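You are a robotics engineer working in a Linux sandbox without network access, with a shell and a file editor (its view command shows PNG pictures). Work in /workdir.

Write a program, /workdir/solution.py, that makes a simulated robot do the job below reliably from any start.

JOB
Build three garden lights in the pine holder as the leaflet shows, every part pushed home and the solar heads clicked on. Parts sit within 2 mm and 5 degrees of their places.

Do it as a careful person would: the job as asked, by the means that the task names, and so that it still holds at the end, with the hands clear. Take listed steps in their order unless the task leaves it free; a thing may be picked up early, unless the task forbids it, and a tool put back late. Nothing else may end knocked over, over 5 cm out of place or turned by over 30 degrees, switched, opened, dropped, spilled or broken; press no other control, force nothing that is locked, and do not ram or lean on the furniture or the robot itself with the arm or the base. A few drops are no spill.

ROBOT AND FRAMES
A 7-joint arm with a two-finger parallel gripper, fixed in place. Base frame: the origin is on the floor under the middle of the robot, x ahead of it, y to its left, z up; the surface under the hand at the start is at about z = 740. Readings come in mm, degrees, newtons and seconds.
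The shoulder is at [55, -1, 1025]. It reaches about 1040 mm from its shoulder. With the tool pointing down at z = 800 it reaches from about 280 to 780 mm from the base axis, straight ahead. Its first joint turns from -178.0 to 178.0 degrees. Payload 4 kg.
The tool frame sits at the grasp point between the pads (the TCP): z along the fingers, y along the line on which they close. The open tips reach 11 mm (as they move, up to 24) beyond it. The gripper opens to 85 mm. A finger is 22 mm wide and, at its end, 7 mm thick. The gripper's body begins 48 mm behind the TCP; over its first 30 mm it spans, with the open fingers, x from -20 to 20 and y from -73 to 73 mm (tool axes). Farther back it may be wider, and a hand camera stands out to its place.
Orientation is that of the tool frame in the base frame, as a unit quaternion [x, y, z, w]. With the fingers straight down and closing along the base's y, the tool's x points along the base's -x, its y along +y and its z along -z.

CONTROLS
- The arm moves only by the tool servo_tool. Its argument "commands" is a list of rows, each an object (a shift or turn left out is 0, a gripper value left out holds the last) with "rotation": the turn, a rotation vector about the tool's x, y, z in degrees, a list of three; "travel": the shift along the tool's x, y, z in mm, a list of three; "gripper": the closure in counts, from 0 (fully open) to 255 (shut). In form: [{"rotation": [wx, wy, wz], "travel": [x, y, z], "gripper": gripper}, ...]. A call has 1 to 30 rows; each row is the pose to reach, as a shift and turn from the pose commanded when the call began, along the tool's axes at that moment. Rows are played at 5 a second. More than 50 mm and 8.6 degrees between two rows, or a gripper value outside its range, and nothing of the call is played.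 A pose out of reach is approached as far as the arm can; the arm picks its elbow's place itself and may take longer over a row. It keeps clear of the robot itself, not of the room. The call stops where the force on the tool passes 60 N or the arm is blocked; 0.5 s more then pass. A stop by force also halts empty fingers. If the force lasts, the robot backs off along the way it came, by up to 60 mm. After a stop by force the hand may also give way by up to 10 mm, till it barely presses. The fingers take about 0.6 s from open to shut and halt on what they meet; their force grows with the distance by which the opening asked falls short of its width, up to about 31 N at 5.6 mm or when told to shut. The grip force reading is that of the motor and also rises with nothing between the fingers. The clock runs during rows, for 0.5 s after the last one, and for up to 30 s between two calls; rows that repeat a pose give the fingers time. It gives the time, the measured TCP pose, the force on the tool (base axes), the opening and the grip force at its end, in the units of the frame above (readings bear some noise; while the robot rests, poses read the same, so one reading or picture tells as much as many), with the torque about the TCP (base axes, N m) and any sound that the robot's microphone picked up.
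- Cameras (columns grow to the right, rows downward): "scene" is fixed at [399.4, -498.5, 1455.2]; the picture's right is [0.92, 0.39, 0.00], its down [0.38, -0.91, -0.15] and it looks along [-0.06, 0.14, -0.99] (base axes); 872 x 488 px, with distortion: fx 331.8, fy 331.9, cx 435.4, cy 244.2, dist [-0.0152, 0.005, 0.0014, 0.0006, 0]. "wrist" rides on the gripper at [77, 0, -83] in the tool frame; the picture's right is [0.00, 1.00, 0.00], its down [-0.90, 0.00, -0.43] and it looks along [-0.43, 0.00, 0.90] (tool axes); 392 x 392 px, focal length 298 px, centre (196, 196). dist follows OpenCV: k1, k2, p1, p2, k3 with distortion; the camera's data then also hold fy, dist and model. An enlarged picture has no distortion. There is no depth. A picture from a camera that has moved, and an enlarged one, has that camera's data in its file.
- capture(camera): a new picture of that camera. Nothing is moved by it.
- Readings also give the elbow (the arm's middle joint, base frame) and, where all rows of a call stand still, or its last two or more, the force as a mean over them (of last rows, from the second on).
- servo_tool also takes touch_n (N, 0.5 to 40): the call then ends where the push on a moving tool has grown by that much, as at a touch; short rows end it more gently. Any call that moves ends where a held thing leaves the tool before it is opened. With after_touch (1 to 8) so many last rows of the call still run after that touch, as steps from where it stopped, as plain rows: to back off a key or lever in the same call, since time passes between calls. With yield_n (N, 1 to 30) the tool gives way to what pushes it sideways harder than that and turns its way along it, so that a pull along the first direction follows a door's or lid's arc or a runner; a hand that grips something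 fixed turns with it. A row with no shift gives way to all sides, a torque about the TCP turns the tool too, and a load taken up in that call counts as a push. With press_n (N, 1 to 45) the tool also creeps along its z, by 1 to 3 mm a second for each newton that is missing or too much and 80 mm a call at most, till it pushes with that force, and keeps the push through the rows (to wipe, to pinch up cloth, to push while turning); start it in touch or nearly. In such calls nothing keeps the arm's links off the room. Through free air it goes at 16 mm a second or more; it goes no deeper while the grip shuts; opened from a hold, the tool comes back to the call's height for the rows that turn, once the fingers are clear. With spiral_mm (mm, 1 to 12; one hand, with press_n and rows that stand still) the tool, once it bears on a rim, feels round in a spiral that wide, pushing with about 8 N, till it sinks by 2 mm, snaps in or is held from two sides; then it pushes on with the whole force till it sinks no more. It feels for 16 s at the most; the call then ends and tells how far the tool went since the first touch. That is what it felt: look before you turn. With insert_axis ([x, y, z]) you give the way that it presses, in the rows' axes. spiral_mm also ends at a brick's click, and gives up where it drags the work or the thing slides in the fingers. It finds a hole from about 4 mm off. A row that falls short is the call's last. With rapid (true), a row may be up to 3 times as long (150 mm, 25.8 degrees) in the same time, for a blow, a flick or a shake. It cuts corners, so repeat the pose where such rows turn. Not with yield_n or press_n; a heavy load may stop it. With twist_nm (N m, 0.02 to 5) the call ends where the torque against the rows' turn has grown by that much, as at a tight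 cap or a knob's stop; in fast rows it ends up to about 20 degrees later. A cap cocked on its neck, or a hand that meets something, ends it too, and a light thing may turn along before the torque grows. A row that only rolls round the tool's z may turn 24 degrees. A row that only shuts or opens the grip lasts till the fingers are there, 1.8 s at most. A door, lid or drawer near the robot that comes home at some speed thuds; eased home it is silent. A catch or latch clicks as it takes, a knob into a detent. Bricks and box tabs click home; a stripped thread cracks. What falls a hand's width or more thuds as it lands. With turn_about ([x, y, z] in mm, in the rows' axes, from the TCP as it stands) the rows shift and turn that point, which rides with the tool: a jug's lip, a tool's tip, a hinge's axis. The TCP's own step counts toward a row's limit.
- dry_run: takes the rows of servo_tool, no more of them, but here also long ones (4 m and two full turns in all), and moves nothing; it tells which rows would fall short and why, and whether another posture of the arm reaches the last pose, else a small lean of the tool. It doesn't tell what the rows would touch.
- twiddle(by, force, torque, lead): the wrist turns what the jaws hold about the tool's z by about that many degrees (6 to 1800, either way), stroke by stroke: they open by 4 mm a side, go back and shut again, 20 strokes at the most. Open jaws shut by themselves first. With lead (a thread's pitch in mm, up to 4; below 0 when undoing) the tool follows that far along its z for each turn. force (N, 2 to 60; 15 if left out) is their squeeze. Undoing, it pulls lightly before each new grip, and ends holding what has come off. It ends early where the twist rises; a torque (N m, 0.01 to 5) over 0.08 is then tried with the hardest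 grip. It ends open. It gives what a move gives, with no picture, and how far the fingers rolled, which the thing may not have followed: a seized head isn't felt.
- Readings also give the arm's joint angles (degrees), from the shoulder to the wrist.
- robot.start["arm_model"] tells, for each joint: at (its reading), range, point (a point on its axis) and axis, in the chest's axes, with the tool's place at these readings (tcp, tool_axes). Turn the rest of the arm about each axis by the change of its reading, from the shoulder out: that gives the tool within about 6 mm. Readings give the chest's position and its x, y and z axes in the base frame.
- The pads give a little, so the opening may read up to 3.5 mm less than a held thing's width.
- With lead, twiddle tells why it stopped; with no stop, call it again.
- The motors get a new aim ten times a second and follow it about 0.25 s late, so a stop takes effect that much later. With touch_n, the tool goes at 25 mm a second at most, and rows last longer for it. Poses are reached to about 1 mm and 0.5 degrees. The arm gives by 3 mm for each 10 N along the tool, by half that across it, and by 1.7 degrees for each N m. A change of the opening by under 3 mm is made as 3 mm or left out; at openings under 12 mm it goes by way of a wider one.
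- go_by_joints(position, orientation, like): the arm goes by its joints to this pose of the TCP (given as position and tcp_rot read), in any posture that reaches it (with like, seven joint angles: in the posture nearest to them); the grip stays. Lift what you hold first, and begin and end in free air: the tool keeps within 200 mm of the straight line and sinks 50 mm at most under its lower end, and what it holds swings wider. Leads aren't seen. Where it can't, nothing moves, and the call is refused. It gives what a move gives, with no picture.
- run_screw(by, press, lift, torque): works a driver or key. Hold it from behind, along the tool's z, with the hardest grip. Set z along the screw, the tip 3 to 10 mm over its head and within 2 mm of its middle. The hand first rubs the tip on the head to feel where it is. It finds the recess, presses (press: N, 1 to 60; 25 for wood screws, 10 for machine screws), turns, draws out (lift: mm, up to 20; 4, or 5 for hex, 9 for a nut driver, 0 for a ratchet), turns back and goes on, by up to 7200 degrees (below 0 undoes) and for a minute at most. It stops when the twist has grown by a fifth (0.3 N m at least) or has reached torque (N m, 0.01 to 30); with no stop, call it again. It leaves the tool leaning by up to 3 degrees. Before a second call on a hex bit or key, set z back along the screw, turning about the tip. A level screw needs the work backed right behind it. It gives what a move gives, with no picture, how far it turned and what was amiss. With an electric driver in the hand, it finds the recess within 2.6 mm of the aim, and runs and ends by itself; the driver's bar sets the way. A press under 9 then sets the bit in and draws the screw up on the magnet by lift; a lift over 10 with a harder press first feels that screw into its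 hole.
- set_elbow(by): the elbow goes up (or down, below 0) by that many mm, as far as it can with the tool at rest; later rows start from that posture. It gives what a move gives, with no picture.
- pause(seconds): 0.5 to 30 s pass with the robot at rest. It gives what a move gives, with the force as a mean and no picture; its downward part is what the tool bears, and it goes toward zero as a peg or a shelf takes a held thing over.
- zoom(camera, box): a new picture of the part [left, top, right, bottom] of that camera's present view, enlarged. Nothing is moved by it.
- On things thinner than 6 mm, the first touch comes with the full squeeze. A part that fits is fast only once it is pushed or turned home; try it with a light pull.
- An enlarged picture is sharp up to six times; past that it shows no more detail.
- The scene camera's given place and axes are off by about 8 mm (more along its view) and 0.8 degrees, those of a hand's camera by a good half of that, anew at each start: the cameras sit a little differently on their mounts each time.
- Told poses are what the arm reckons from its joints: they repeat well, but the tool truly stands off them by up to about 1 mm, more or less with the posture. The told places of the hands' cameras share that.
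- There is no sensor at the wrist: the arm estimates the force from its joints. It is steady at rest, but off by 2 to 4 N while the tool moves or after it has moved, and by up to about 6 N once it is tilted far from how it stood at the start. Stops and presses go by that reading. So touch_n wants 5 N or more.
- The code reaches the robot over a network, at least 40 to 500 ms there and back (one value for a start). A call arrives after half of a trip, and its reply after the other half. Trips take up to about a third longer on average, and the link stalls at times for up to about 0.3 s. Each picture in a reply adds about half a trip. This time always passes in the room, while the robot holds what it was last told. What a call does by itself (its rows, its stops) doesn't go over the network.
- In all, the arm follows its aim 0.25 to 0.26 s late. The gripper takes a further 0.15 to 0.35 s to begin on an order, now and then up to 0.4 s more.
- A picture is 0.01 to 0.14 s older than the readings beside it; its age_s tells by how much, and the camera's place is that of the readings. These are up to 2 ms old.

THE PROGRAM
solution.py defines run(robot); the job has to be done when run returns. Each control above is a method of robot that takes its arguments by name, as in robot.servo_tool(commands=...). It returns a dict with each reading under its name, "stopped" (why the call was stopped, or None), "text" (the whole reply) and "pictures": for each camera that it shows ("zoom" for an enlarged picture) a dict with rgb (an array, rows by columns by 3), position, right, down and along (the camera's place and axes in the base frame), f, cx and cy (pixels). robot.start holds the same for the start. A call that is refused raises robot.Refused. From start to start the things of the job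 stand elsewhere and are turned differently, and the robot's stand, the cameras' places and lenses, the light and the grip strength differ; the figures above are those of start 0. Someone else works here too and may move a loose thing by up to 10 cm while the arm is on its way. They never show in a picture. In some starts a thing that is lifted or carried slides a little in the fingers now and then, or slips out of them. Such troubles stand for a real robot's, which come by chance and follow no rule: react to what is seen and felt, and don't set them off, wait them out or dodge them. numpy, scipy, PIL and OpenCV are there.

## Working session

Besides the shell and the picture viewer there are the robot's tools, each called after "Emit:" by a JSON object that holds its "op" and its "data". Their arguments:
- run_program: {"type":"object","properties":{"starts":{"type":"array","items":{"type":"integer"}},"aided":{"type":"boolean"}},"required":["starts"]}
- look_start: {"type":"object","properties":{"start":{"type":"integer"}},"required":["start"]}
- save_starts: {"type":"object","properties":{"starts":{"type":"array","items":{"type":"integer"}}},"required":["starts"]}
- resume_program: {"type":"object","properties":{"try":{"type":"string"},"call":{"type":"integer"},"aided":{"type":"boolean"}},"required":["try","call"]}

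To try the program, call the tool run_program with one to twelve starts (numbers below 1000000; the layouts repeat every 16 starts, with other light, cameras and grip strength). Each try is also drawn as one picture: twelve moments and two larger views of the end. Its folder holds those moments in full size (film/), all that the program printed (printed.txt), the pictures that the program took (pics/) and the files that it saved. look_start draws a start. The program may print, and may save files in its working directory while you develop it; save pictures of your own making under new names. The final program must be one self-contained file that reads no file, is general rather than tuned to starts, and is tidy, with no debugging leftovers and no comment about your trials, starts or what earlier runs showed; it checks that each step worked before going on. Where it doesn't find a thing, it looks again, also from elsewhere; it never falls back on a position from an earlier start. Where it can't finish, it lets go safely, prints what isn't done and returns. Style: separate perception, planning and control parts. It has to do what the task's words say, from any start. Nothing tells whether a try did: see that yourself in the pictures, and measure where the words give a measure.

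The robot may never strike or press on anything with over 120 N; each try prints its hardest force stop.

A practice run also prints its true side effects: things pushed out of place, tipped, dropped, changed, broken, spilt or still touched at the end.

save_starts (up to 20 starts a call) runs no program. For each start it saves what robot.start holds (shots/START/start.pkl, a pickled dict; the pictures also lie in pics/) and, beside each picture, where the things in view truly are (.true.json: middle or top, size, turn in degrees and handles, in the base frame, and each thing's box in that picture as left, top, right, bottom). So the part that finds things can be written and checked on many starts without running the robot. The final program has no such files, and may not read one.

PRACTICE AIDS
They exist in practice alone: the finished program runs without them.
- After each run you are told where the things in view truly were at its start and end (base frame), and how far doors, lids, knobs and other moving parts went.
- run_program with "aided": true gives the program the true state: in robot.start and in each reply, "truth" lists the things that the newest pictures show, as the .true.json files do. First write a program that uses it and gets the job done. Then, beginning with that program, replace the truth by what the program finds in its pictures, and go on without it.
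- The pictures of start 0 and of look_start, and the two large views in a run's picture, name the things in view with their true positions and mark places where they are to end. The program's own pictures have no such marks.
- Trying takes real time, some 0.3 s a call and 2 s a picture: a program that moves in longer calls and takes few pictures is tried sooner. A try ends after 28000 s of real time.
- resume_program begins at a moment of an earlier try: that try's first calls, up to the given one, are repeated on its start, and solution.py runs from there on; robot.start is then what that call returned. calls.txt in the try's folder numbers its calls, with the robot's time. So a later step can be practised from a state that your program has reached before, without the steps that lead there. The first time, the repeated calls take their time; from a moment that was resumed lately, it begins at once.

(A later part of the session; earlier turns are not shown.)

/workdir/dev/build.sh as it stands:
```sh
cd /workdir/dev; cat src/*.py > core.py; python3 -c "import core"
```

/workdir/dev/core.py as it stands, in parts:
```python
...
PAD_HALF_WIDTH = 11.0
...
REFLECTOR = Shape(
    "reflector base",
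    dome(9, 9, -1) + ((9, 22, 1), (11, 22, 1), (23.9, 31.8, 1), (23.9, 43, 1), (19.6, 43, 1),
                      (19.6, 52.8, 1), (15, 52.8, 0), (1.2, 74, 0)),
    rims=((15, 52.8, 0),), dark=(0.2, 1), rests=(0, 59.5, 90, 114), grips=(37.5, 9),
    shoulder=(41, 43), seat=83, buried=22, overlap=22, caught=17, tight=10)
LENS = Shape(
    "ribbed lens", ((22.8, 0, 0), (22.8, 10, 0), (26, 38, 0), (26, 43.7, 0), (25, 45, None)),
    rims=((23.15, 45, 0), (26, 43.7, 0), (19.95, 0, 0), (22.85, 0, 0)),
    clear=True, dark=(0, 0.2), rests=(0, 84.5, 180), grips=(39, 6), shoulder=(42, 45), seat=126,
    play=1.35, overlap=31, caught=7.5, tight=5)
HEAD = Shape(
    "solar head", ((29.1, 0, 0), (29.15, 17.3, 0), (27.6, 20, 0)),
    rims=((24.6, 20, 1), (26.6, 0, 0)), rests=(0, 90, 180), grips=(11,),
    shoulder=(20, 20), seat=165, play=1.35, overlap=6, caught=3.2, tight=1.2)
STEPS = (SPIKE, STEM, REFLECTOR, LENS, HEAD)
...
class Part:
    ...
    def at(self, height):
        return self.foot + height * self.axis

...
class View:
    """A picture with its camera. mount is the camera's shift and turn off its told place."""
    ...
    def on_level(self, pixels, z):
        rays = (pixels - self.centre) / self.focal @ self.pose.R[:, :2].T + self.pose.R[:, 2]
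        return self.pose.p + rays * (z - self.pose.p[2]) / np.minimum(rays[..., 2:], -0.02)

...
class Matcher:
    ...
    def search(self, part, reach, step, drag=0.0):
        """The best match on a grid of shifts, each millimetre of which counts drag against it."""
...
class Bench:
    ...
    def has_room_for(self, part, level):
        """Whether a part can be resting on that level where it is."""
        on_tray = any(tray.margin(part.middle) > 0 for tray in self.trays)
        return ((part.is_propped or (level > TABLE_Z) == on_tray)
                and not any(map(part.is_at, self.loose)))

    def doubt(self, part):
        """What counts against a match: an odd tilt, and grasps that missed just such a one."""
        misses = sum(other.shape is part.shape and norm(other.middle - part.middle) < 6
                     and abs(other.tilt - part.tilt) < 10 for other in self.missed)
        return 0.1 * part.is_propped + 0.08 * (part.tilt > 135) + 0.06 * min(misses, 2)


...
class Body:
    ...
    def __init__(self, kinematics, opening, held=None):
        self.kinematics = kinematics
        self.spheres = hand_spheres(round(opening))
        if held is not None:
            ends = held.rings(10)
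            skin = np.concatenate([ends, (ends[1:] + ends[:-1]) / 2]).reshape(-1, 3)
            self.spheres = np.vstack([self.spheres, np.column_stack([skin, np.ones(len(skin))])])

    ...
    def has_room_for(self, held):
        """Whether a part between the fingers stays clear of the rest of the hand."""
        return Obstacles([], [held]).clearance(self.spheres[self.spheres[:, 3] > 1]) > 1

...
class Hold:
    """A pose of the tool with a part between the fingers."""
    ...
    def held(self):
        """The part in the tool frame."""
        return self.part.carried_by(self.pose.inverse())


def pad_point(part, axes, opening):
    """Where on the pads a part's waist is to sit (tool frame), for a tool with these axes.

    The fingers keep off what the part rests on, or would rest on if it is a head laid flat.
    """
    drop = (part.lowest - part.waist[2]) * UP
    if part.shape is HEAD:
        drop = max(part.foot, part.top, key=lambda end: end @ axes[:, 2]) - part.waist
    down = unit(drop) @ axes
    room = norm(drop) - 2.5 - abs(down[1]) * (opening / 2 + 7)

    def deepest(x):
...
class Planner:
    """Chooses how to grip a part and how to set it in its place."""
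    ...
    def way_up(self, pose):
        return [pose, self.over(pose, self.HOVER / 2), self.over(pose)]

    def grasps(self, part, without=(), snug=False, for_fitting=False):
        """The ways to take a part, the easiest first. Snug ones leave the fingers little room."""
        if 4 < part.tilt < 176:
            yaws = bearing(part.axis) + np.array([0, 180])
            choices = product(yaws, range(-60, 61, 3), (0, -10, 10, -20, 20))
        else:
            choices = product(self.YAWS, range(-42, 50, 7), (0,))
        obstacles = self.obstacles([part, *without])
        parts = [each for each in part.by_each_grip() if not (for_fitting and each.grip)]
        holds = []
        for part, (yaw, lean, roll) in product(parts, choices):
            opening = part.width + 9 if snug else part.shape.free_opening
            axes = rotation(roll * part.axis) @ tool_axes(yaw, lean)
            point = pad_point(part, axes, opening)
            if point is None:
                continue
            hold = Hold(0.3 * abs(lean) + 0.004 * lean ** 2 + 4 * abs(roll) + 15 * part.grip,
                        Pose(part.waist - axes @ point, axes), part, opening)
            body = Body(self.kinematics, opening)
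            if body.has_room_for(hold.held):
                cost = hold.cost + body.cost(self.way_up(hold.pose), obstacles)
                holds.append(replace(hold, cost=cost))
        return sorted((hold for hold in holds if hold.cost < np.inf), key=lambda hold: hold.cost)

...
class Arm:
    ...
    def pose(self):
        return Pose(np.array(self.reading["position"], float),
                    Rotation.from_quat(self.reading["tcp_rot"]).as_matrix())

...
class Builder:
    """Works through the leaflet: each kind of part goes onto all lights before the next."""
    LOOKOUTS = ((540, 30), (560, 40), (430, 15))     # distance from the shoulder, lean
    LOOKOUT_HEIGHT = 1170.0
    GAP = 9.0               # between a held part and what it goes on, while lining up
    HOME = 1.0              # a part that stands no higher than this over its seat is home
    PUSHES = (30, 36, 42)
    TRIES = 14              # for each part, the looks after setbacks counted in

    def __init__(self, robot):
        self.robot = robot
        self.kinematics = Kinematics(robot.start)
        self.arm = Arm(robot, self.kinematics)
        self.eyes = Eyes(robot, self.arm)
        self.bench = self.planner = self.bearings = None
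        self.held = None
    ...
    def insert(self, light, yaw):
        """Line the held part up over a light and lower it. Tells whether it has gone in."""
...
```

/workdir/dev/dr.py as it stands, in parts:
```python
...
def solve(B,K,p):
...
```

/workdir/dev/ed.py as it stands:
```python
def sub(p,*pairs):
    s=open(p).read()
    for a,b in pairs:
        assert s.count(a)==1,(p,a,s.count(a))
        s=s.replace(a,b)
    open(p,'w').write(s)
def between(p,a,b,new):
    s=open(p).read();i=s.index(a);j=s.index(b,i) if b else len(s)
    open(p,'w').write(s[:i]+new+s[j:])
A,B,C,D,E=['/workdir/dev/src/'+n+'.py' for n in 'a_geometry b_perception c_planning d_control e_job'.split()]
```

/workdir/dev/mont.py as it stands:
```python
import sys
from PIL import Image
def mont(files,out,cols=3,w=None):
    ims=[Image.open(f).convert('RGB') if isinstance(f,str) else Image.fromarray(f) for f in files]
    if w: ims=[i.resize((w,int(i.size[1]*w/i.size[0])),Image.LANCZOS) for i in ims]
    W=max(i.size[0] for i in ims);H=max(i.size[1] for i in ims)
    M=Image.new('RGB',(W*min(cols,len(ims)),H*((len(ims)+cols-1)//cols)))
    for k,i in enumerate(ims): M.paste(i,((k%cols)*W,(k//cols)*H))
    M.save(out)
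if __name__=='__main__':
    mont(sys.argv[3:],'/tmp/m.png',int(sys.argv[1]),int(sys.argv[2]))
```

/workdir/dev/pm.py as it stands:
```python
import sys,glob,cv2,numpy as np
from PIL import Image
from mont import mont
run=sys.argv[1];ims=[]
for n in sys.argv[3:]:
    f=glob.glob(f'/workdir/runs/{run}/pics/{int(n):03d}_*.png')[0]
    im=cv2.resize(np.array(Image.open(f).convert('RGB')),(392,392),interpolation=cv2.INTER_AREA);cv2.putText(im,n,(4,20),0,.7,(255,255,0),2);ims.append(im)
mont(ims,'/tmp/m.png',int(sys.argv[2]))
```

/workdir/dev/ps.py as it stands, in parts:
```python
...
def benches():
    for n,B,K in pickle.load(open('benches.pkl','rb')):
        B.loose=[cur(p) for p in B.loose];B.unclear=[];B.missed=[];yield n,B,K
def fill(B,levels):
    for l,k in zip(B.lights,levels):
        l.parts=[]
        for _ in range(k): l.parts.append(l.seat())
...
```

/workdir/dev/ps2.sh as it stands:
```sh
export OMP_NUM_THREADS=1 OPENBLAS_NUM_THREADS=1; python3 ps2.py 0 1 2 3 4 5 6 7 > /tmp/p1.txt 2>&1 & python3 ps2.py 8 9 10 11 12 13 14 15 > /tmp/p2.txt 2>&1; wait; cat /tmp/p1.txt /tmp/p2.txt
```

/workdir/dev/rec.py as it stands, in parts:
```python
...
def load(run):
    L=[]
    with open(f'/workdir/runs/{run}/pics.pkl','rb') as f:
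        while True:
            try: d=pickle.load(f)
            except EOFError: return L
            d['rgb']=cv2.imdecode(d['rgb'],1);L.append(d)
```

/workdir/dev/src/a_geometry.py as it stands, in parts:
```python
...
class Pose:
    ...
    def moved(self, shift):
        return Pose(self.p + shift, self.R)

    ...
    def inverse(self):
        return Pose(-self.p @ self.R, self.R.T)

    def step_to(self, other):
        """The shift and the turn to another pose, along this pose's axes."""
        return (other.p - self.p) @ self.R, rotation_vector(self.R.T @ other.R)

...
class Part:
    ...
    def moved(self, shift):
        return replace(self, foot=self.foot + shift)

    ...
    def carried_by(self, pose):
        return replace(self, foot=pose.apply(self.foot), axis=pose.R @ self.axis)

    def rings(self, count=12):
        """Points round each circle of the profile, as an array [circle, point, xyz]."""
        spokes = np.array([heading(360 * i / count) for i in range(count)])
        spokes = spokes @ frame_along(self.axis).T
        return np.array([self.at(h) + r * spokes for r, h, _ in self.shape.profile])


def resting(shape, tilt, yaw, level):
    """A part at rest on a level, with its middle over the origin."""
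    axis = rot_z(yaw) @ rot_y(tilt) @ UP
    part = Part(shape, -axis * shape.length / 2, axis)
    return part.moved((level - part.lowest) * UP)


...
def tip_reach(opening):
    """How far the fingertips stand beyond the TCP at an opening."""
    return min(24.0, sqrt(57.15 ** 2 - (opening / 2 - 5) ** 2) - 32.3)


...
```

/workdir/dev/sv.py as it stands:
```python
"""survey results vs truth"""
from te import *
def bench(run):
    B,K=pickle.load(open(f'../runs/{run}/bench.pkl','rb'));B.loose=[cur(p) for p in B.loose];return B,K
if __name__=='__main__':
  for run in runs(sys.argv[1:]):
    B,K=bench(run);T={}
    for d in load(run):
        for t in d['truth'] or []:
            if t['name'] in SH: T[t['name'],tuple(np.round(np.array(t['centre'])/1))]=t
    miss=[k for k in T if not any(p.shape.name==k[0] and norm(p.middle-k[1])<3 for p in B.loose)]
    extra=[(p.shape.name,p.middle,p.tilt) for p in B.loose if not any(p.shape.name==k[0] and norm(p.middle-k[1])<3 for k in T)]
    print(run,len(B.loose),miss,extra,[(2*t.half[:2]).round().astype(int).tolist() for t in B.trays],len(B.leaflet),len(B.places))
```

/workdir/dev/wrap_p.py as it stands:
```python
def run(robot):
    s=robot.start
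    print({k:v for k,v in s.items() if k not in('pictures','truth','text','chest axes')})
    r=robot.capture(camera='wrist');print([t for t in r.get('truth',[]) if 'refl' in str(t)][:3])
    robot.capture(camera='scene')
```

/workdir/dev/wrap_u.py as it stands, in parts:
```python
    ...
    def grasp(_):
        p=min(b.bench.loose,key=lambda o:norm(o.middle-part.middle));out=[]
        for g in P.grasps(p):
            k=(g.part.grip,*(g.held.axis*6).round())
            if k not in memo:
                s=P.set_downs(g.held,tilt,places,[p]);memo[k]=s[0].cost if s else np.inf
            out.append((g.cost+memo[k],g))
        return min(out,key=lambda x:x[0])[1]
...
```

View /tmp/m.png

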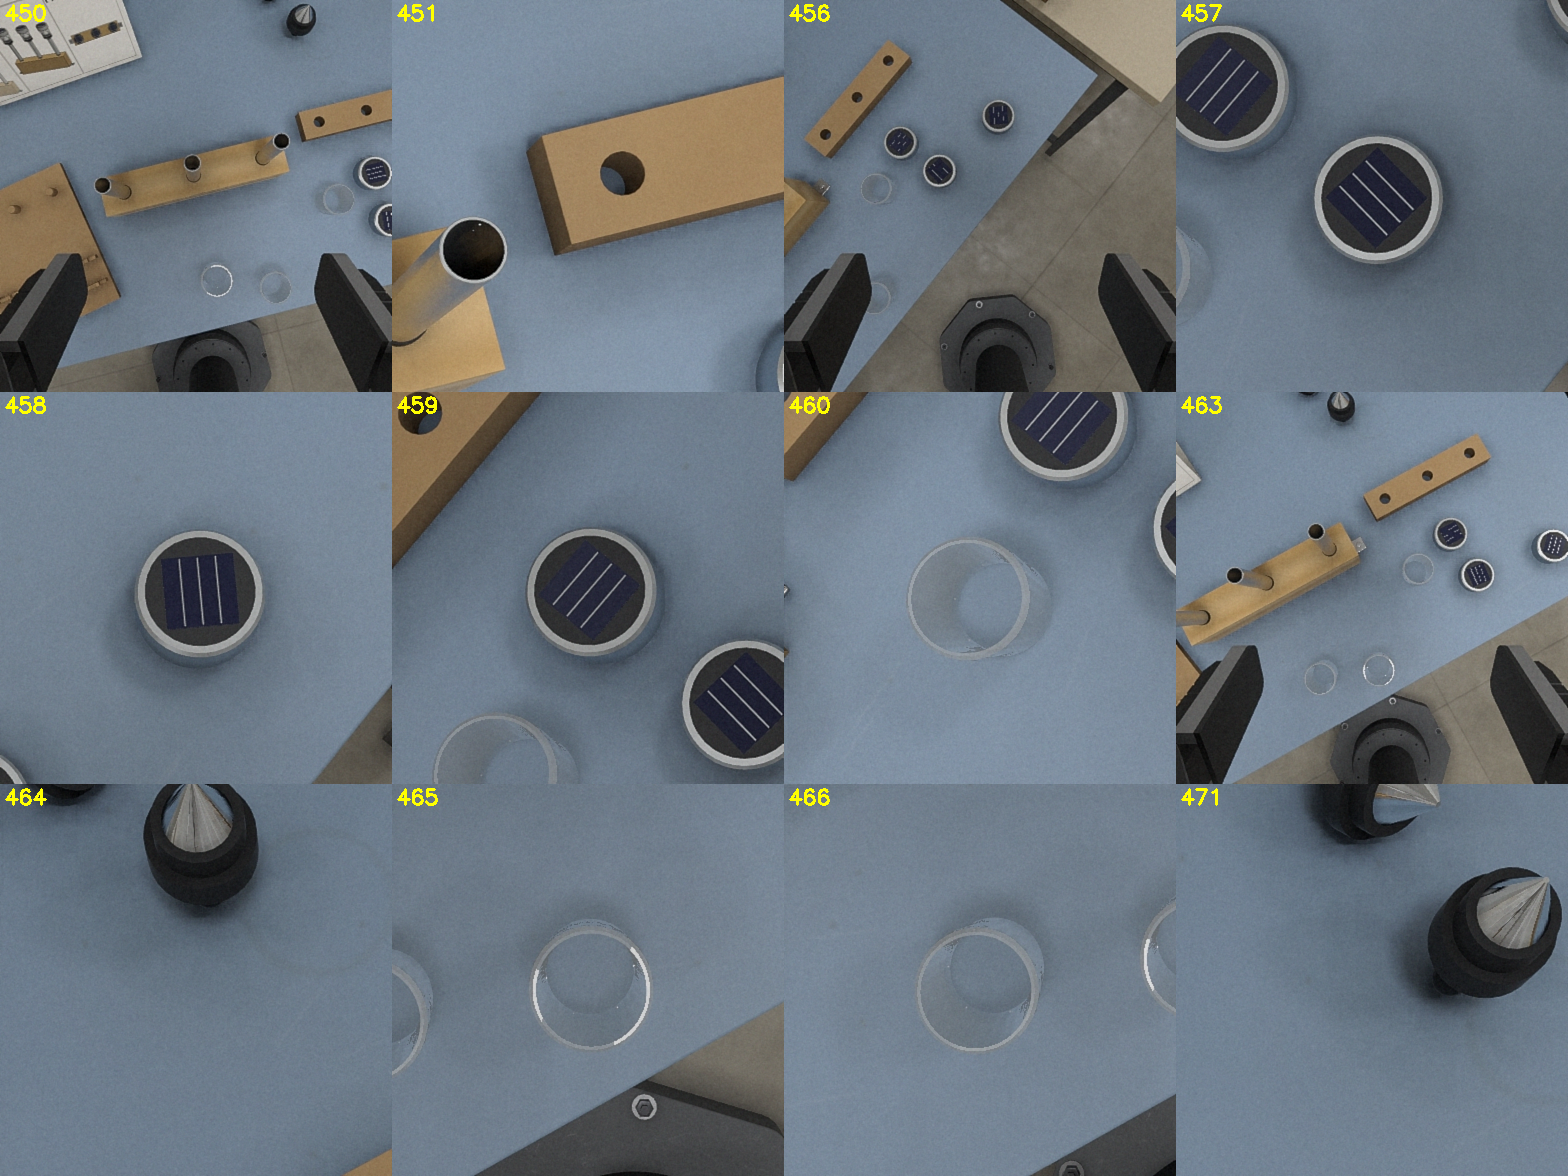

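```bash
cd /workdir/dev; cat > up.py <<'E'
"""views of an unaided run"""
import json,glob,numpy as np
from PIL import Image
from core import *
def uview(run,n):
    f=glob.glob(f'/workdir/runs/{run}/pics/{int(n):03d}_*.png')[0]
    return View(dict(json.load(open(f[:-3]+'json')),rgb=np.array(Image.open(f).convert('RGB'))))
E
python3 -c "
from up import *
v=uview('032_start119',471);s=v.size[0]/392
for px in ((150,25),(200,20),(262,15)):
    p=v.on_level(np.array(px)*s,763);print(p.round(),norm(p[:2]-(55,-1)))
"; rm -f /tmp/m.png; python3 pm.py 032_start119 4 528 534 535 538 595 612 637 642; ls ../runs/032_start119/pics | grep png | sed -n '120,140p' | tr '\n' ' '
```

```text
[ 464. -896.  763.] 983.9793830684994
[ 448. -912.  763.] 992.0098579120801
[ 428. -931.  763.] 1002.043932271817
642_wrist.png 646_wrist.png 
```

View /tmp/m.png

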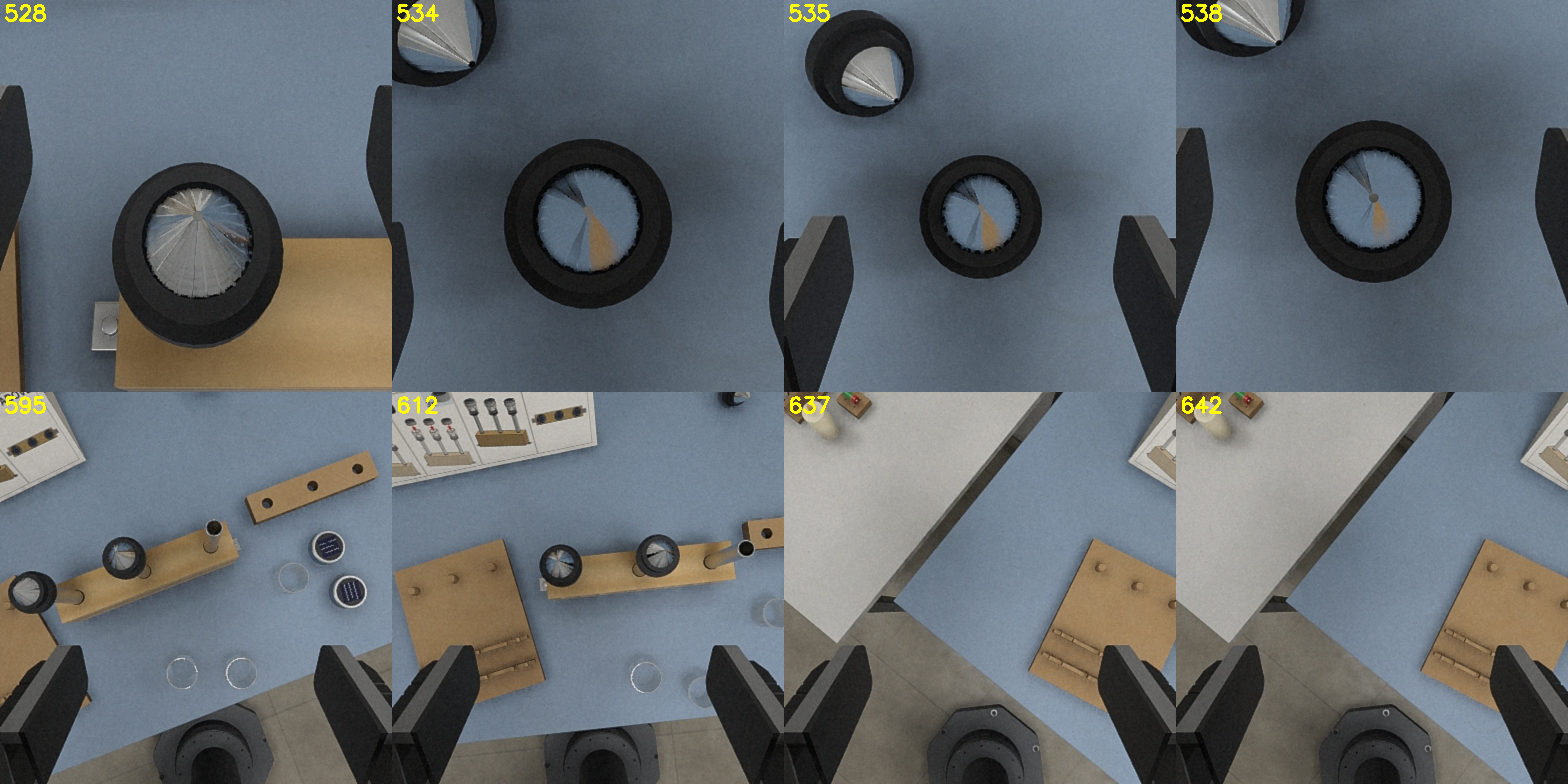

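Emit:
{"op": "resume_program", "data": {"try": "032_start117", "call": 456, "aided": true}}

```text
start 117: the program ran to its end; ended at 815 s after 2 calls; force stops 0; side effects: pl dish is still touched; picture: runs/033_start117/film.png
truly, at the start (base frame, mm): ground spike middle [504.0, 363.0, 773.0], turned -91.0 degrees; steel stem middle [644.0, 360.0, 802.0], turned -91.0 degrees; reflector base middle [824.0, -370.0, 777.0], turned 107.0 degrees; ribbed lens middle [424.0, -227.0, 762.0], turned -75.0 degrees; ground spike middle [502.0, 293.0, 773.0], turned -91.0 degrees; steel stem middle [642.0, 290.0, 802.0], turned -91.0 degrees; reflector base middle [663.0, -121.0, 777.0], turned 126.0 degrees; ribbed lens middle [549.0, -91.0, 762.0], turned 11.0 degrees; ground spike middle [500.0, 223.0, 773.0], turned -91.0 degrees; steel stem middle [641.0, 220.0, 802.0], turned -91.0 degrees; reflector base middle [564.0, -322.0, 777.0], turned 12.0 degrees; ribbed lens middle [543.0, -205.0, 762.0], turned -166.0 degrees; solar head middle [423.0, -426.0, 750.0], turned -134.0 degrees; solar head middle [543.0, -527.0, 750.0], turned 91.0 degrees; solar head middle [447.0, -107.0, 750.0], turned 64.0 degrees; dish block middle [650.0, -370.0, 751.0], turned -90.0 degrees
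truly, at the end (base frame, mm): steel stem middle [605.0, 59.0, 870.0], turned -122.0 degrees; reflector base middle [605.0, -51.0, 935.0], turned 137.0 degrees; ribbed lens middle [424.0, -227.0, 762.0], turned -75.0 degrees; steel stem middle [605.0, -160.0, 870.0], turned -137.0 degrees; reflector base middle [605.0, 59.0, 935.0], turned 111.0 degrees; ribbed lens middle [549.0, -91.0, 762.0], turned 11.0 degrees; steel stem middle [605.0, -51.0, 870.0], turned -106.0 degrees; reflector base middle [599.0, -236.0, 763.0], turned -6.0 degrees; ribbed lens middle [543.0, -205.0, 762.0], turned -166.0 degrees; solar head middle [423.0, -426.0, 750.0], turned -134.0 degrees; solar head middle [543.0, -527.0, 750.0], turned 91.0 degrees; solar head middle [447.0, -107.0, 750.0], turned 64.0 degrees; dish block middle [650.0, -370.0, 751.0], turned -90.0 degrees
{'stopped': "stopped in row 5: the force on the tool changed by as much as was asked; the commanded pose now lies on the row's line, as far along as the tool got", 'time_s': 814.7, 'position': [590.8, -260.3, 799.6], 'tcp_rot': [-0.573, 0.815, 0.048, 0.063], 'ft_force': [0.1, 0.6, 0.9], 'moment': [0.0, 0.01, 0.02], 'opening': 27.2, 'gripper_force': 0.3, 'joint angles': [-30.2, 53.1, 1.4, 70.1, -11.6, 59.4, -72.6], 'elbow': [347.9, -174.1, 1276.9], "joints allow a turn about the tool's z of": [120.0, -290.0], 'chest position': [0.1, 0.1, 1024.8], 'stopped in row 5': "the force on the tool changed by as much as was asked; the commanded pose now lies on the row's line, as far along as the tool got", 'arm_model': {'at': [0.09, 27.71, 38.74, 76.67, -17.14, 81.42, -142.05], 'range': [[-175.0, 175.0], [-126.0, 126.0], [-175.0, 175.0], [2.0, 145.0], [-175.0, 175.0], [-117.0, 117.0], [-175.0, 175.0]], 'point': [[60.0, 0.0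, -128.4], [60.0, -5.4, 0.0], [157.8, -11.6, 186.3], [259.2, -6.5, 370.6], [425.3, -128.1, 337.8], [508.1, -192.4, 322.0], [508.2, -192.2, 154.5]], 'axis': [[0.0, 0.0, 1.0], [-0.0015, 1.0, 0.0], [-0.465, -0.0007, -0.8853], [0.5528, 0.7809, -0.291], [-0.7801, 0.6077, 0.1489], [0.6146, 0.7889, 0.0004], [-0.0005, -0.0002, 1.0]], 'slides': [False, False, False, False, False, False, False], 'tcp': [508.3, -192.2, 12.5], 'tool_axes': [[-1.0, -0.0005, -0.0005], [-0.0005, 1.0, 0.0002], [0.0005, 0.0002, -1.0]]}}
[{'name': 'reflector base', 'centre': [605.0, -51.0, 935.0], 'size': [48.0, 48.0, 74.0], 'yaw': 137.0, 'tilt': 0, 'foot_top_z': [898.0, 972.0]}, {'name': 'reflector base', 'centre': [605.0, 59.0, 935.0], 'size': [48.0, 48.0, 74.0], 'yaw': 111.0, 'tilt': 0, 'foot_top_z': [898.0, 972.0]}, {'name': 'reflector base', 'centre': [599.0, -236.0, 763.0], 'size': [48.0, 48.0, 74.0], 'yaw': -6.0, 'tilt': 60, 'foot_top_z': [717.0, 810.0]}]
```

```bash
cd /workdir/dev; cat dr.py; cat dr.sh; cat jam2.py; cat sl.sh
```

```text
"""offline: planning after a part has come to rest at a random place"""
from ps import *
import copy as cp
def cases(count):
    rng=np.random.default_rng(1);BS=list(benches())
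    for c in range(count):
        n,B0,K=BS[c%16];B=cp.copy(B0);B.lights=[Light(l.hole) for l in B0.lights]
        i=rng.integers(5);shape=STEPS[i];k=rng.integers(3)
        same=[p for p in B0.loose if p.shape is shape];org=same[rng.integers(3)]
        lv=[i+1]*3;lv[k]=i;fill(B,lv)
        B.loose=[p for p in B0.loose if STEPS.index(p.shape)>i]
        ob=Planner(K,B).obstacles()
        while True:
            u=max(0,rng.uniform(-.3,.9));xy=(org.middle*(1-u)+B.lights[k].hole*u+rng.normal(0,50,3))*LEVEL
            tops=[t.top for t in B.trays if t.margin(xy)>15];level=max(tops,default=TABLE_Z)
            tl=[t for t in shape.rests if t>0 or shape in(LENS,HEAD)]
            p=resting(shape,tl[rng.integers(len(tl))],rng.uniform(0,360),level).moved(xy)
            r=p.rings(16);pts=np.concatenate([r[1:]*s+r[:-1]*(1-s) for s in np.linspace(0,1,6)]).reshape(-1,3)
            if ob.clearance(np.column_stack([pts,0*pts[:,0]]))>-.01: break
        B.loose.append(p);yield c,n,B,K,p
def solve(B,K,p):
    P=Planner(K,B);out=[];light=P.next_light();need=light.needs
    for _ in range(7):
        g=P.next_grasp(light)
        if g is None: return False,out
        s=g.part.shape;B.loose=[o for o in B.loose if norm(o.middle-g.part.middle)>1]
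        se=P.seating(g.held,light) if s is need else None
        if se is None or se.cost==np.inf:
            h=P.lay_overs(g.held.shape,light)(g.held);out.append(f'[{s.name[-4:]} g{g.cost:.0f} l{h.cost:.0f} t{h.part.tilt:.0f}]')
            if h.cost==np.inf: return False,out
            B.note(h.part)
        else: return True,out+[f'{g.cost:.0f}/{se.cost:.0f}']
    return False,out
if __name__=='__main__':
    sel=eval(sys.argv[1])
    for c,n,B,K,p in cases(max(sel)+1):
        if c not in sel: continue
        h=((p.middle-B.holder.pose.p)@B.holder.pose.R)[:2].round().astype(int).tolist()
        nb=min([norm((o.middle-p.middle)[:2]) for o in B.loose if o is not p],default=999)
        tr=max(t.margin(p.middle) for t in B.trays);ng=len(Planner(K,B).grasps(p))
        t=time.process_time();ok,out=solve(B,K,p)
        print(c,'ok' if ok else 'FAIL',f'L{n}',p.shape.name[-4:],f't{p.tilt:.0f} r{norm((p.middle-K.shoulder)[:2]):.0f} a{wrap(bearing(p.axis)-bearing(p.middle-K.shoulder)):.0f} h{h} ah{wrap(bearing(p.axis)-B.yaw):.0f} nb{nb:.0f} tray{tr:.0f} ng{ng}',*out,f'{time.process_time()-t:.0f}s',flush=True)
export OMP_NUM_THREADS=1 OPENBLAS_NUM_THREADS=1; python3 dr.py "list($1)[0::2]" > /tmp/d1.txt 2>&1 & python3 dr.py "list($1)[1::2]" > /tmp/d2.txt 2>&1; wait; sort -n /tmp/d1.txt /tmp/d2.txt > /tmp/d.txt; grep -c ' ok ' /tmp/d.txt; grep -v ' ok ' /tmp/d.txt
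from jam import *
import os
SEL=[19,73,79,84,87,115,118,135,144,149,156,180,199,200,213,224,268,269,292,321,330,340,349,353,355,399,403,421,452,459,465,468,485]
if len(sys.argv)>2: SEL=eval(sys.argv[2])
def stored():
    if not os.path.exists('jams.pkl'): pickle.dump([x for x in jams(500) if x[0] in SEL],open('jams.pkl','wb'))
    for c,n,B,K,p in pickle.load(open('jams.pkl','rb')):
        B.loose=[cur(q) for q in B.loose]
        for l in B.lights: l.parts=[cur(q) for q in l.parts]
        if c in SEL: yield c,n,B,K,B.loose[-1]
for j,(c,n,B,K,p) in enumerate(stored()):
    if j%2!=int(sys.argv[1]): continue
    P=Planner(K,B);t=time.process_time();s=P.next_stroke(P.next_light());t=time.process_time()-t;o=f'ways{len(P.ways_out(p))}';txt=tell(c,n,B,K,p)
    if s:
        d=s[1].p-s[0].p;q=p.moved(d);B.loose[-1]=q
        o+=f' d{(d@B.holder.pose.R)[:2].round()} {dbg.fmt(s[0]).split("]")[1]} grasps {len(P.grasps(q,snug=True))}'
    print(txt,'|',o,f'{t:.0f}s',flush=True)
sed -e "s/'stopped': None, //; s/'time_s'://; s/'position'://; s/'tcp_rot': \[[^]]*\],//; s/'ft_force'/F/; s/'mean force': \[[^]]*\],//; s/'moment': \[[^]]*\],//; s/'opening'/o/; s/'gripper_force'/g/; s/'joint angles'/q/; s/[,{}]//g" $1
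```

```bash
cd /workdir/dev; cat > sl2.py <<'E'
import glob,re,pickle,numpy as np
from numpy.linalg import norm
for g in sorted(glob.glob('../runs/0[123]*/log.txt')):
    run=g.split('/')[2]
    if run<'017': continue
    ev=[(int(l.split()[0][1:]),l.split()[1],eval(re.search(r't [\d.]+ (\[[^]]*\])',l).group(1))) for l in open(g) if l.startswith('#') and 'held thing left' in l]
    if not ev: continue
    T=[]
    with open(g[:-7]+'pics.pkl','rb') as f:
        while 1:
            try: d=pickle.load(f);T.append((d['n'],d['truth'] or []))
            except EOFError: break
    for n,k,p in ev:
        before=[t for m,tt in T if m<n for t in tt];new=None
        for m,tt in T:
            if n<m<n+60 and not new:
                for t in tt:
                    if 'centre' in t and t['centre'][2]<830 and not any(b['name']==t['name'] and norm(np.subtract(b['centre'],t['centre']))<3 for b in before if 'centre' in b): new=t;break
        print(run,k[:2],np.round(p).astype(int),new and (new['name'][-6:],new['centre'],new['tilt'],'d',round(norm(np.subtract(new['centre'],p)[:2])),'r',round(norm(np.subtract(new['centre'][:2],(55,0))))))
E
python3 sl2.py
```

```text
018_start48 se [ 137 -703  865] ('d lens', [135.0, -737.0, 762.0], 0, 'd', 34, 'r', 741)
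018_start56 go [ -30 -735 1020] ('r head', [-34.0, -724.0, 750.0], 0, 'd', 12, 'r', 729)
018_start56 go [  96 -677 1025] ('r head', [86.0, -680.0, 750.0], 0, 'd', 10, 'r', 681)
019_start69 go [647 -72 998] ('l stem', [714.0, -74.0, 751.0], 90, 'd', 67, 'r', 663)
019_start70 se [433 332 862] ('r base', [370.0, 271.0, 763.0], 59, 'd', 88, 'r', 416)
022_start69 se [ 541 -528  843] ('r head', [551.0, -513.0, 750.0], 0, 'd', 18, 'r', 714)
022_start76 se [ 420 -136  843] ('r head', [421.0, -133.0, 750.0], 0, 'd', 3, 'r', 389)
022_start76 go [ 401  -36 1026] ('r head', [450.0, 57.0, 750.0], 180, 'd', 105, 'r', 399)
023_start77 se [ 572 -223  908] (' spike', [292.0, -307.0, 829.0], 84, 'd', 292, 'r', 388)
023_start80 se [ 470 -388 1004] None
023_start83 se [  -9 -691  856] None
025_start88 se [  88 -555  844] ('r head', [126.0, -565.0, 750.0], 180, 'd', 39, 'r', 569)
025_start88 go [ 102 -532  825] ('d lens', [69.0, -548.0, 762.0], 0, 'd', 37, 'r', 548)
026_start87 go [ 497 -536  932] ('r base', [298.0, -681.0, 763.0], 59, 'd', 246, 'r', 723)
026_start87 go [ 371 -854  912] ('r base', [376.0, -898.0, 764.0], 90, 'd', 44, 'r', 954)
026_start89 se [  25 -676  853] ('r base', [-4.0, -733.0, 765.0], 131, 'd', 64, 'r', 735)
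026_start89 se [   3 -659  836] ('r base', [76.0, -652.0, 763.0], 59, 'd', 73, 'r', 652)
026_start89 go [ 117 -721  895] ('d lens', [153.0, -738.0, 762.0], 0, 'd', 40, 'r', 744)
026_start89 se [  64 -652  844] ('r head', [39.0, -641.0, 750.0], 180, 'd', 27, 'r', 641)
026_start89 go [  44 -639  842] ('r head', [32.0, -609.0, 750.0], 180, 'd', 33, 'r', 609)
028_start104 se [ 426 -427  984] ('r base', [169.0, -525.0, 764.0], 90, 'd', 275, 'r', 537)
028_start94 go [ 351 -498 1047] ('d lens', [124.0, -676.0, 765.0], 85, 'd', 289, 'r', 680)
028_start94 se [ 293 -273  858] None
028_start98 go [ -86 -697  977] ('r head', [-86.0, -699.0, 750.0], 0, 'd', 2, 'r', 713)
028_start98 se [ -86 -699  840] ('r head', [-82.0, -709.0, 750.0], 0, 'd', 10, 'r', 722)
028_start99 se [ 550 -541  835] None
031_start129 se [641 442 867] ('r base', [646.0, 357.0, 764.0], 114, 'd', 85, 'r', 690)
031_start129 go [285 234 948] ('r head', [330.0, 124.0, 750.0], 180, 'd', 119, 'r', 302)
```

```bash
cd /workdir/dev; grep -n "missed" src/*.py *.py | grep -v '^core'; cat ps.py | head -30
```

```text
src/b_perception.py:567:        self.missed = []        # parts as they were thought to lie when a grasp came to nothing
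src/b_perception.py:654:        """What counts against a match: an odd tilt, and grasps that missed just such a one."""
src/b_perception.py:656:                     and abs(other.tilt - part.tilt) < 10 for other in self.missed)
src/e_job.py:145:                self.bench.missed.append(grasp.part)
src/e_job.py:157:        self.bench.missed.append(grasp.part)
src/e_job.py:172:        self.bench.missed.pop()
ir.py:12:            seen.append(key);B.loose=[];B.missed=[];B.table_blueness=tb
ir2.py:6:    B=BS[int(run.split('start')[1])%16];B.loose=[];B.missed=[];B.table_blueness=tb
ps.py:6:        B.loose=[cur(p) for p in B.loose];B.unclear=[];B.missed=[];yield n,B,K
ul2.py:13:        seen.append(key);B.loose=[];B.missed=[];B.table_blueness=tb
ul3.py:13:        seen.append(key);B.loose=[];B.missed=[];B.table_blueness=tb
"""offline: worst-case graspability of each part"""
from sv import *
import time,dbg
def benches():
    for n,B,K in pickle.load(open('benches.pkl','rb')):
        B.loose=[cur(p) for p in B.loose];B.unclear=[];B.missed=[];yield n,B,K
def fill(B,levels):
    for l,k in zip(B.lights,levels):
        l.parts=[]
        for _ in range(k): l.parts.append(l.seat())
if __name__=='__main__':
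  for n,B,K in benches():
    if len(sys.argv)>1 and str(n) not in sys.argv[1:]: continue
    P=Planner(K,B);out=[]
    for i,shape in enumerate(STEPS):
        for p in [p for p in B.loose if p.shape is shape]:
            cs=[];gs=[]
            if min(norm((p.middle-l.hole)[:2]) for l in B.lights)>110: continue
            for lv in ((0,0,0),(i,i,i),(i+1,)*3):
                fill(B,lv);g=P.grasps(p);cs.append(round(g[0].cost) if g else 999);gs.append(dbg.fmt(g[0].pose).split(']')[1] if g else '')
            if max(cs)>15: out.append(f'{shape.name.split()[-1]}{((p.middle-B.holder.pose.p)@B.holder.pose.R)[:2].round().astype(int).tolist()} r{norm(p.middle[:2]-K.shoulder[:2]):.0f} t{p.tilt:.0f} {cs} {gs[1:]}')
    print(n,f'holder r{norm(B.holder.pose.p[:2]-K.shoulder[:2]):.0f} a{wrap(B.yaw-bearing(B.holder.pose.p-K.shoulder)):.0f}','; '.join(out),flush=True)
```

```bash
cd /workdir/dev; cat > /tmp/e.py <<'E'
import sys; sys.path.insert(0,'/workdir/dev')
from ed import *
sub(A,('''        return np.array([self.at(h) + r * spokes for r, h, _ in self.shape.profile])
''','''        return np.array([self.at(h) + r * spokes for r, h, _ in self.shape.profile])

    def skin(self, count):
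        """Points on those circles and halfway between them."""
        rings = self.rings(count)
        return np.concatenate([rings, (rings[1:] + rings[:-1]) / 2]).reshape(-1, 3)
'''),('def rings(self, count=12):','def rings(self, count):'))
sub(B,('''        self.missed = []        # parts as they were thought to lie when a grasp came to nothing
''','''        self.missed = []        # grasps that came to nothing
'''),
('''        misses = sum(other.shape is part.shape and norm(other.middle - part.middle) < 6
                     and abs(other.tilt - part.tilt) < 10 for other in self.missed)
''','''        misses = sum(grasp.part.shape is part.shape and norm(grasp.part.middle - part.middle) < 6
                     and abs(grasp.part.tilt - part.tilt) < 10 for grasp in self.missed)
'''))
sub(C,('''            ends = held.rings(10)
            skin = np.concatenate([ends, (ends[1:] + ends[:-1]) / 2]).reshape(-1, 3)
''','''            skin = held.skin(10)
'''),
('''        return self.part.carried_by(self.pose.inverse())

''','''        return self.part.carried_by(self.pose.inverse())

    def is_like(self, other):
        shift, turn = self.pose.step_to(other.pose)
        return norm(shift) < 15 and norm(turn) < 25

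    def fingers_pass(self):
        """Whether the open fingers come straight down round the part without meeting it."""
        lifts = np.outer(np.arange(0, 48, 6), self.pose.R[2])
        x, y, z = (self.held.skin(24) - lifts[:, None]).T
        return not np.any((np.abs(x) < PAD_HALF_WIDTH + 2.5) & (np.abs(y) > self.opening / 2 - 1.5)
                          & (z < tip_reach(self.opening) + 2.5))

'''),
('''            if body.has_room_for(hold.held):
                cost = hold.cost + body.cost(self.way_up(hold.pose), obstacles)
''','''            misses = sum(map(hold.is_like, self.bench.missed))
            if misses < 2 and body.has_room_for(hold.held) and hold.fingers_pass():
                cost = hold.cost + 60 * misses + body.cost(self.way_up(hold.pose), obstacles)
'''))
sub(E,('''                self.bench.missed.append(grasp.part)
                break''','''                self.bench.missed.append(grasp)
                break'''),('''        self.bench.missed.append(grasp.part)
''','''        self.bench.missed.append(grasp)
'''),('TRIES = 14 ','TRIES = 20 '))
E
python3 /tmp/e.py; ./build.sh; cat > c117.py <<'E'
from dr import *
n,B,K=[x for x in benches() if x[0]==5][0]
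fill(B,[3 if l.hole[1]>-100 else 2 for l in B.lights]);B.loose=[p for p in B.loose if p.shape in(LENS,HEAD)]
p=resting(REFLECTOR,59.5,70,740).moved(np.array([599,-236,0.]));B.loose.append(p)
P=Planner(K,B)
for s in (0,1):
    t=time.time();g=P.grasps(p,snug=s);print(len(g),dbg.fmt(g[:2]),[x.part.grip for x in g[:2]],time.time()-t)
print(solve(B,K,p))
# which grasps does the new check remove in the open?
for shape in STEPS:
    for tilt in shape.rests:
        p=resting(shape,tilt,0,740).moved(np.array([450,-300,0.]));B.loose=[p];fill(B,[0]*3)
        for s in (0,1):
            a=P.grasps(p,snug=s);f=Hold.fingers_pass;Hold.fingers_pass=lambda s:True;b=P.grasps(p,snug=s);Hold.fingers_pass=f
            print(shape.name[-4:],tilt,s,[(sum(g.part.grip==k for g in a),sum(g.part.grip==k for g in b)) for k in range(len(shape.grips))],end=' | ')
        print()
E
python3 c117.py
```

```text
0  [] 0.5452899932861328
0  [] 0.5828275680541992
(True, ['[lens g22 l2 t0]', '146/22'])
pike 84.5 0 [(48, 48), (102, 102)] | pike 84.5 1 [(61, 61), (134, 163)] | 
pike 101 0 [(60, 60), (57, 57)] | pike 101 1 [(70, 70), (57, 57)] | 
stem 0 0 [(284, 284), (0, 0), (0, 0)] | stem 0 1 [(284, 284), (0, 0), (0, 0)] | 
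stem 90 0 [(127, 127), (128, 128), (127, 127)] | stem 90 1 [(134, 134), (136, 136), (134, 134)] | 
base 0 0 [(284, 284), (0, 0)] | base 0 1 [(284, 284), (0, 0)] | 
base 59.5 0 [(279, 279), (47, 47)] | base 59.5 1 [(174, 280), (0, 43)] | 
base 90 0 [(284, 284), (286, 286)] | base 90 1 [(174, 284), (33, 278)] | 
base 114 0 [(281, 281), (292, 292)] | base 114 1 [(180, 280), (85, 292)] | 
lens 0 0 [(284, 284), (0, 0)] | lens 0 1 [(284, 284), (0, 0)] | 
lens 84.5 0 [(278, 278), (281, 281)] | lens 84.5 1 [(130, 276), (178, 284)] | 
lens 180 0 [(0, 0), (284, 284)] | lens 180 1 [(0, 0), (284, 284)] | 
head 0 0 [(282, 282)] | head 0 1 [(282, 282)] | 
head 90 0 [(179, 185)] | head 90 1 [(120, 185)] | 
head 180 0 [(234, 234)] | head 180 1 [(234, 234)] | 
```

```bash
cd /workdir/dev; cat > /tmp/e.py <<'E'
import sys; sys.path.insert(0,'/workdir/dev')
from ed import *
between(C,'    def fingers_pass(self):','\n\ndef pad_point','''    def fingers_pass(self):
        """Whether the fingers come down clear of the part and then shut on nothing wider."""
        lifts = np.outer(np.arange(0, 48, 6), self.pose.R[2])
        x, y, z = (self.held.skin(24) - lifts[:, None]).T
        between = (np.abs(x) < PAD_HALF_WIDTH + 2) & (z < tip_reach(self.opening) + 2.5)
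        widths = 2 * np.max(np.abs(y) * between, axis=0)
        return widths[0] < self.part.width + 5 and widths.max() < self.opening - 3
''')
E
python3 /tmp/e.py; ./build.sh; python3 c117.py
```

```text
0  [] 0.6955387592315674
0  [] 0.6405844688415527
(True, ['[lens g22 l2 t0]', '146/22'])
pike 84.5 0 [(48, 48), (102, 102)] | pike 84.5 1 [(61, 61), (138, 163)] | 
pike 101 0 [(60, 60), (57, 57)] | pike 101 1 [(70, 70), (57, 57)] | 
stem 0 0 [(284, 284), (0, 0), (0, 0)] | stem 0 1 [(284, 284), (0, 0), (0, 0)] | 
stem 90 0 [(127, 127), (128, 128), (127, 127)] | stem 90 1 [(134, 134), (136, 136), (134, 134)] | 
base 0 0 [(284, 284), (0, 0)] | base 0 1 [(284, 284), (0, 0)] | 
base 59.5 0 [(279, 279), (0, 47)] | base 59.5 1 [(174, 280), (0, 43)] | 
base 90 0 [(284, 284), (202, 286)] | base 90 1 [(174, 284), (43, 278)] | 
base 114 0 [(281, 281), (280, 292)] | base 114 1 [(182, 280), (99, 292)] | 
lens 0 0 [(284, 284), (0, 0)] | lens 0 1 [(284, 284), (0, 0)] | 
lens 84.5 0 [(278, 278), (281, 281)] | lens 84.5 1 [(130, 276), (178, 284)] | 
lens 180 0 [(0, 0), (284, 284)] | lens 180 1 [(0, 0), (284, 284)] | 
head 0 0 [(282, 282)] | head 0 1 [(282, 282)] | 
head 90 0 [(185, 185)] | head 90 1 [(120, 185)] | 
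head 180 0 [(234, 234)] | head 180 1 [(234, 234)] | 
```

```bash
cd /workdir/dev; sh ps2.sh | sed -E 's/\(t[0-9]+\) //g; s/<hold[^]]*\][^]]*\][^]]*\]/]/' | cut -c1-150
```

```text
0 93/64 94/61 95/60 1/0 1/0 0/0 0/0 12/2 60/2 28/4 0/0 3/0 5/0 0/0 3/0 gap15 38s
1 96/70 102/78 100/76 0/0 0/0 3/0 0/0 3/0 16/5 6/0 0/0 0/0 26/6 0/0 1/0 gap12 66s
2 98/61 102/72 116/81 1/0 1/0 0/0 9/0 5/1 7/2 0/0 0/0 0/0 7/0 0/0 3/0 gap18 34s
3 94/58 94/68 94/68 1/0 3/0 6/1 1/0 1/0 15/3 9/1 0/0 0/0 3/0 3/0 13/3 gap20 29s
4 88/55 89/63 89/63 3/0 3/0 6/1 4/0 0/0 8/1 29/6 0/0 7/1 46/4 0/0 1/0 gap7 56s
5 88/62 89/64 89/51 0/0 0/0 3/0 14/2 0/0 17/5 42/6 15/3 0/0 0/0 1/0 3/0 gap4 46s
6 91/62 92/59 93/59 4/1 3/0 4/0 33/7 1/0 0/0 0/0 0/0 15/4 1/0 1/0 6/1 gap13 47s
7 [lay base g61 ] 91/59 91/58 91/58 4/1 1/0 0/0 15/3 18/6 53/30 0/0 3/0 6/1 3/0 3/0 7/1 gap20 32s
8 93/65 94/60 93/65 1/0 1/0 0/0 0/0 15/4 [lay base g49 ] 28/18 0/0 0/0 20/5 1/1 3/0 6/1 gap19 69s
9 94/66 94/68 95/70 3/0 4/0 6/1 0/0 0/0 7/1 6/0 0/0 4/0 14/4 0/0 1/0 gap15 34s
10 92/59 95/55 94/67 1/0 2/0 3/0 0/0 0/0 0/0 7/0 0/0 6/1 22/6 2/0 3/0 gap17 39s
11 95/62 96/68 94/67 3/0 6/1 10/2 10/2 0/0 3/0 0/0 0/0 0/0 9/2 0/0 1/0 gap20 35s
12 94/56 103/77 95/71 1/0 0/0 3/0 8/1 3/0 0/0 0/0 1/0 3/0 1/0 1/0 2/0 gap19 32s
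13 94/71 104/82 110/82 0/0 0/0 0/0 34/3 0/0 11/3 0/0 0/0 3/0 0/0 0/0 3/0 gap19 28s
14 93/62 99/71 98/70 0/0 0/0 3/0 29/7 3/0 49/1 0/0 0/0 1/0 0/0 0/0 3/0 gap19 30s
15 117/73 114/77 118/99 1/0 1/0 0/0 16/0 0/0 11/3 16/4 0/0 0/0 4/0 7/1 7/1 gap11 36s
```

```bash
cd /workdir/dev; time sh dr.sh "range(160)"
```

```text
Still running in the background as job /tmp/bash_jobs.1000/36bedee6f4ce (pid 11555).
```

```bash
wc -l /tmp/d1.txt /tmp/d2.txt; grep -hv ' ok ' /tmp/d1.txt /tmp/d2.txt; sort -k1 -n /tmp/d1.txt /tmp/d2.txt | awk '{t=$NF+0; if(t>40) print}'
```

```text
  47 /tmp/d1.txt
  46 /tmp/d2.txt
  93 total
88 FAIL L8 pike t84 r515 a-21 h[359, 156] ah-74 nb142 tray-14 ng0 2s
19 FAIL L3 stem t90 r639 a88 h[67, 68] ah169 nb72 tray-138 ng0 3s
2 ok L2 base t114 r644 a115 h[-162, -54] ah-3 nb241 tray-42 ng74 [base g96 l40 t90] 31/17 50s
6 ok L6 head t180 r645 a148 h[539, -150] ah-172 nb999 tray-168 ng204 [head g1107 l1093 t90] [head g43 l24 t0] 1/1 94s
15 ok L15 head t90 r671 a120 h[-177, -91] ah0 nb999 tray-59 ng64 [head g159 l24 t0] 0/0 68s
17 ok L1 head t90 r679 a19 h[489, -49] ah62 nb999 tray-70 ng84 [head g1030 l1029 t90] [head g42 l24 t0] 0/0 108s
20 ok L4 head t180 r598 a-122 h[442, -169] ah-81 nb999 tray-189 ng222 [head g1109 l1096 t90] [head g41 l24 t0] 0/0 71s
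24 ok L8 head t90 r504 a-65 h[-181, 111] ah179 nb999 tray-90 ng201 [head g42 l24 t0] 0/0 48s
28 ok L12 base t114 r471 a22 h[220, -78] ah84 nb102 tray-97 ng373 [base g39 l37 t60] 22/19 126s
29 ok L13 pike t84 r467 a57 h[275, 65] ah-16 nb69 tray24 ng10 [pike g190 l75 t84] 75/69 55s
33 ok L1 head t180 r541 a63 h[318, -80] ah116 nb999 tray-101 ng231 [head g1099 l1087 t90] [head g43 l24 t0] 0/0 87s
35 ok L3 head t180 r776 a-14 h[501, -8] ah31 nb999 tray-66 ng63 [head g1114 l1098 t90] [head g41 l24 t0] 0/0 68s
37 ok L5 head t90 r637 a-50 h[-427, 123] ah171 nb999 tray-143 ng146 [head g147 l88 t0] 1/0 87s
38 ok L6 base t60 r581 a88 h[257, -23] ah156 nb78 tray-41 ng3 [base g200 l34 t90] 29/23 45s
43 ok L11 head t90 r403 a-35 h[-144, 92] ah-125 nb999 tray-112 ng63 [head g1031 l1022 t90] [head g33 l7 t0] 0/0 105s
46 ok L14 pike t101 r698 a8 h[497, 31] ah-36 nb139 tray-27 ng33 [pike g92 l90 t101] 90/77 72s
49 ok L1 head t180 r688 a51 h[491, -39] ah95 nb999 tray-59 ng174 [head g1102 l1087 t90] [head g43 l24 t0] 0/0 97s
62 ok L14 pike t101 r640 a129 h[304, -47] ah69 nb35 tray38 ng27 [pike g156 l78 t84] 78/58 100s
70 ok L6 base t114 r575 a-119 h[232, -20] ah-48 nb70 tray-38 ng77 [base g93 l37 t90] 30/18 47s
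71 ok L7 head t90 r752 a-136 h[480, -189] ah-102 nb999 tray-206 ng159 [head g46 l26 t0] 3/0 57s
80 ok L0 head t180 r564 a-33 h[-249, 114] ah-160 nb999 tray-202 ng219 [head g1131 l1118 t90] [head g100 l88 t0] 0/0 117s
81 ok L1 head t180 r590 a77 h[358, -49] ah128 nb999 tray-70 ng227 [head g1100 l1087 t90] [head g43 l24 t0] 0/0 109s
86 ok L6 head t180 r532 a94 h[168, -46] ah170 nb999 tray-64 ng22 [head g1119 l1093 t90] [head g43 l24 t0] 1/1 106s
```

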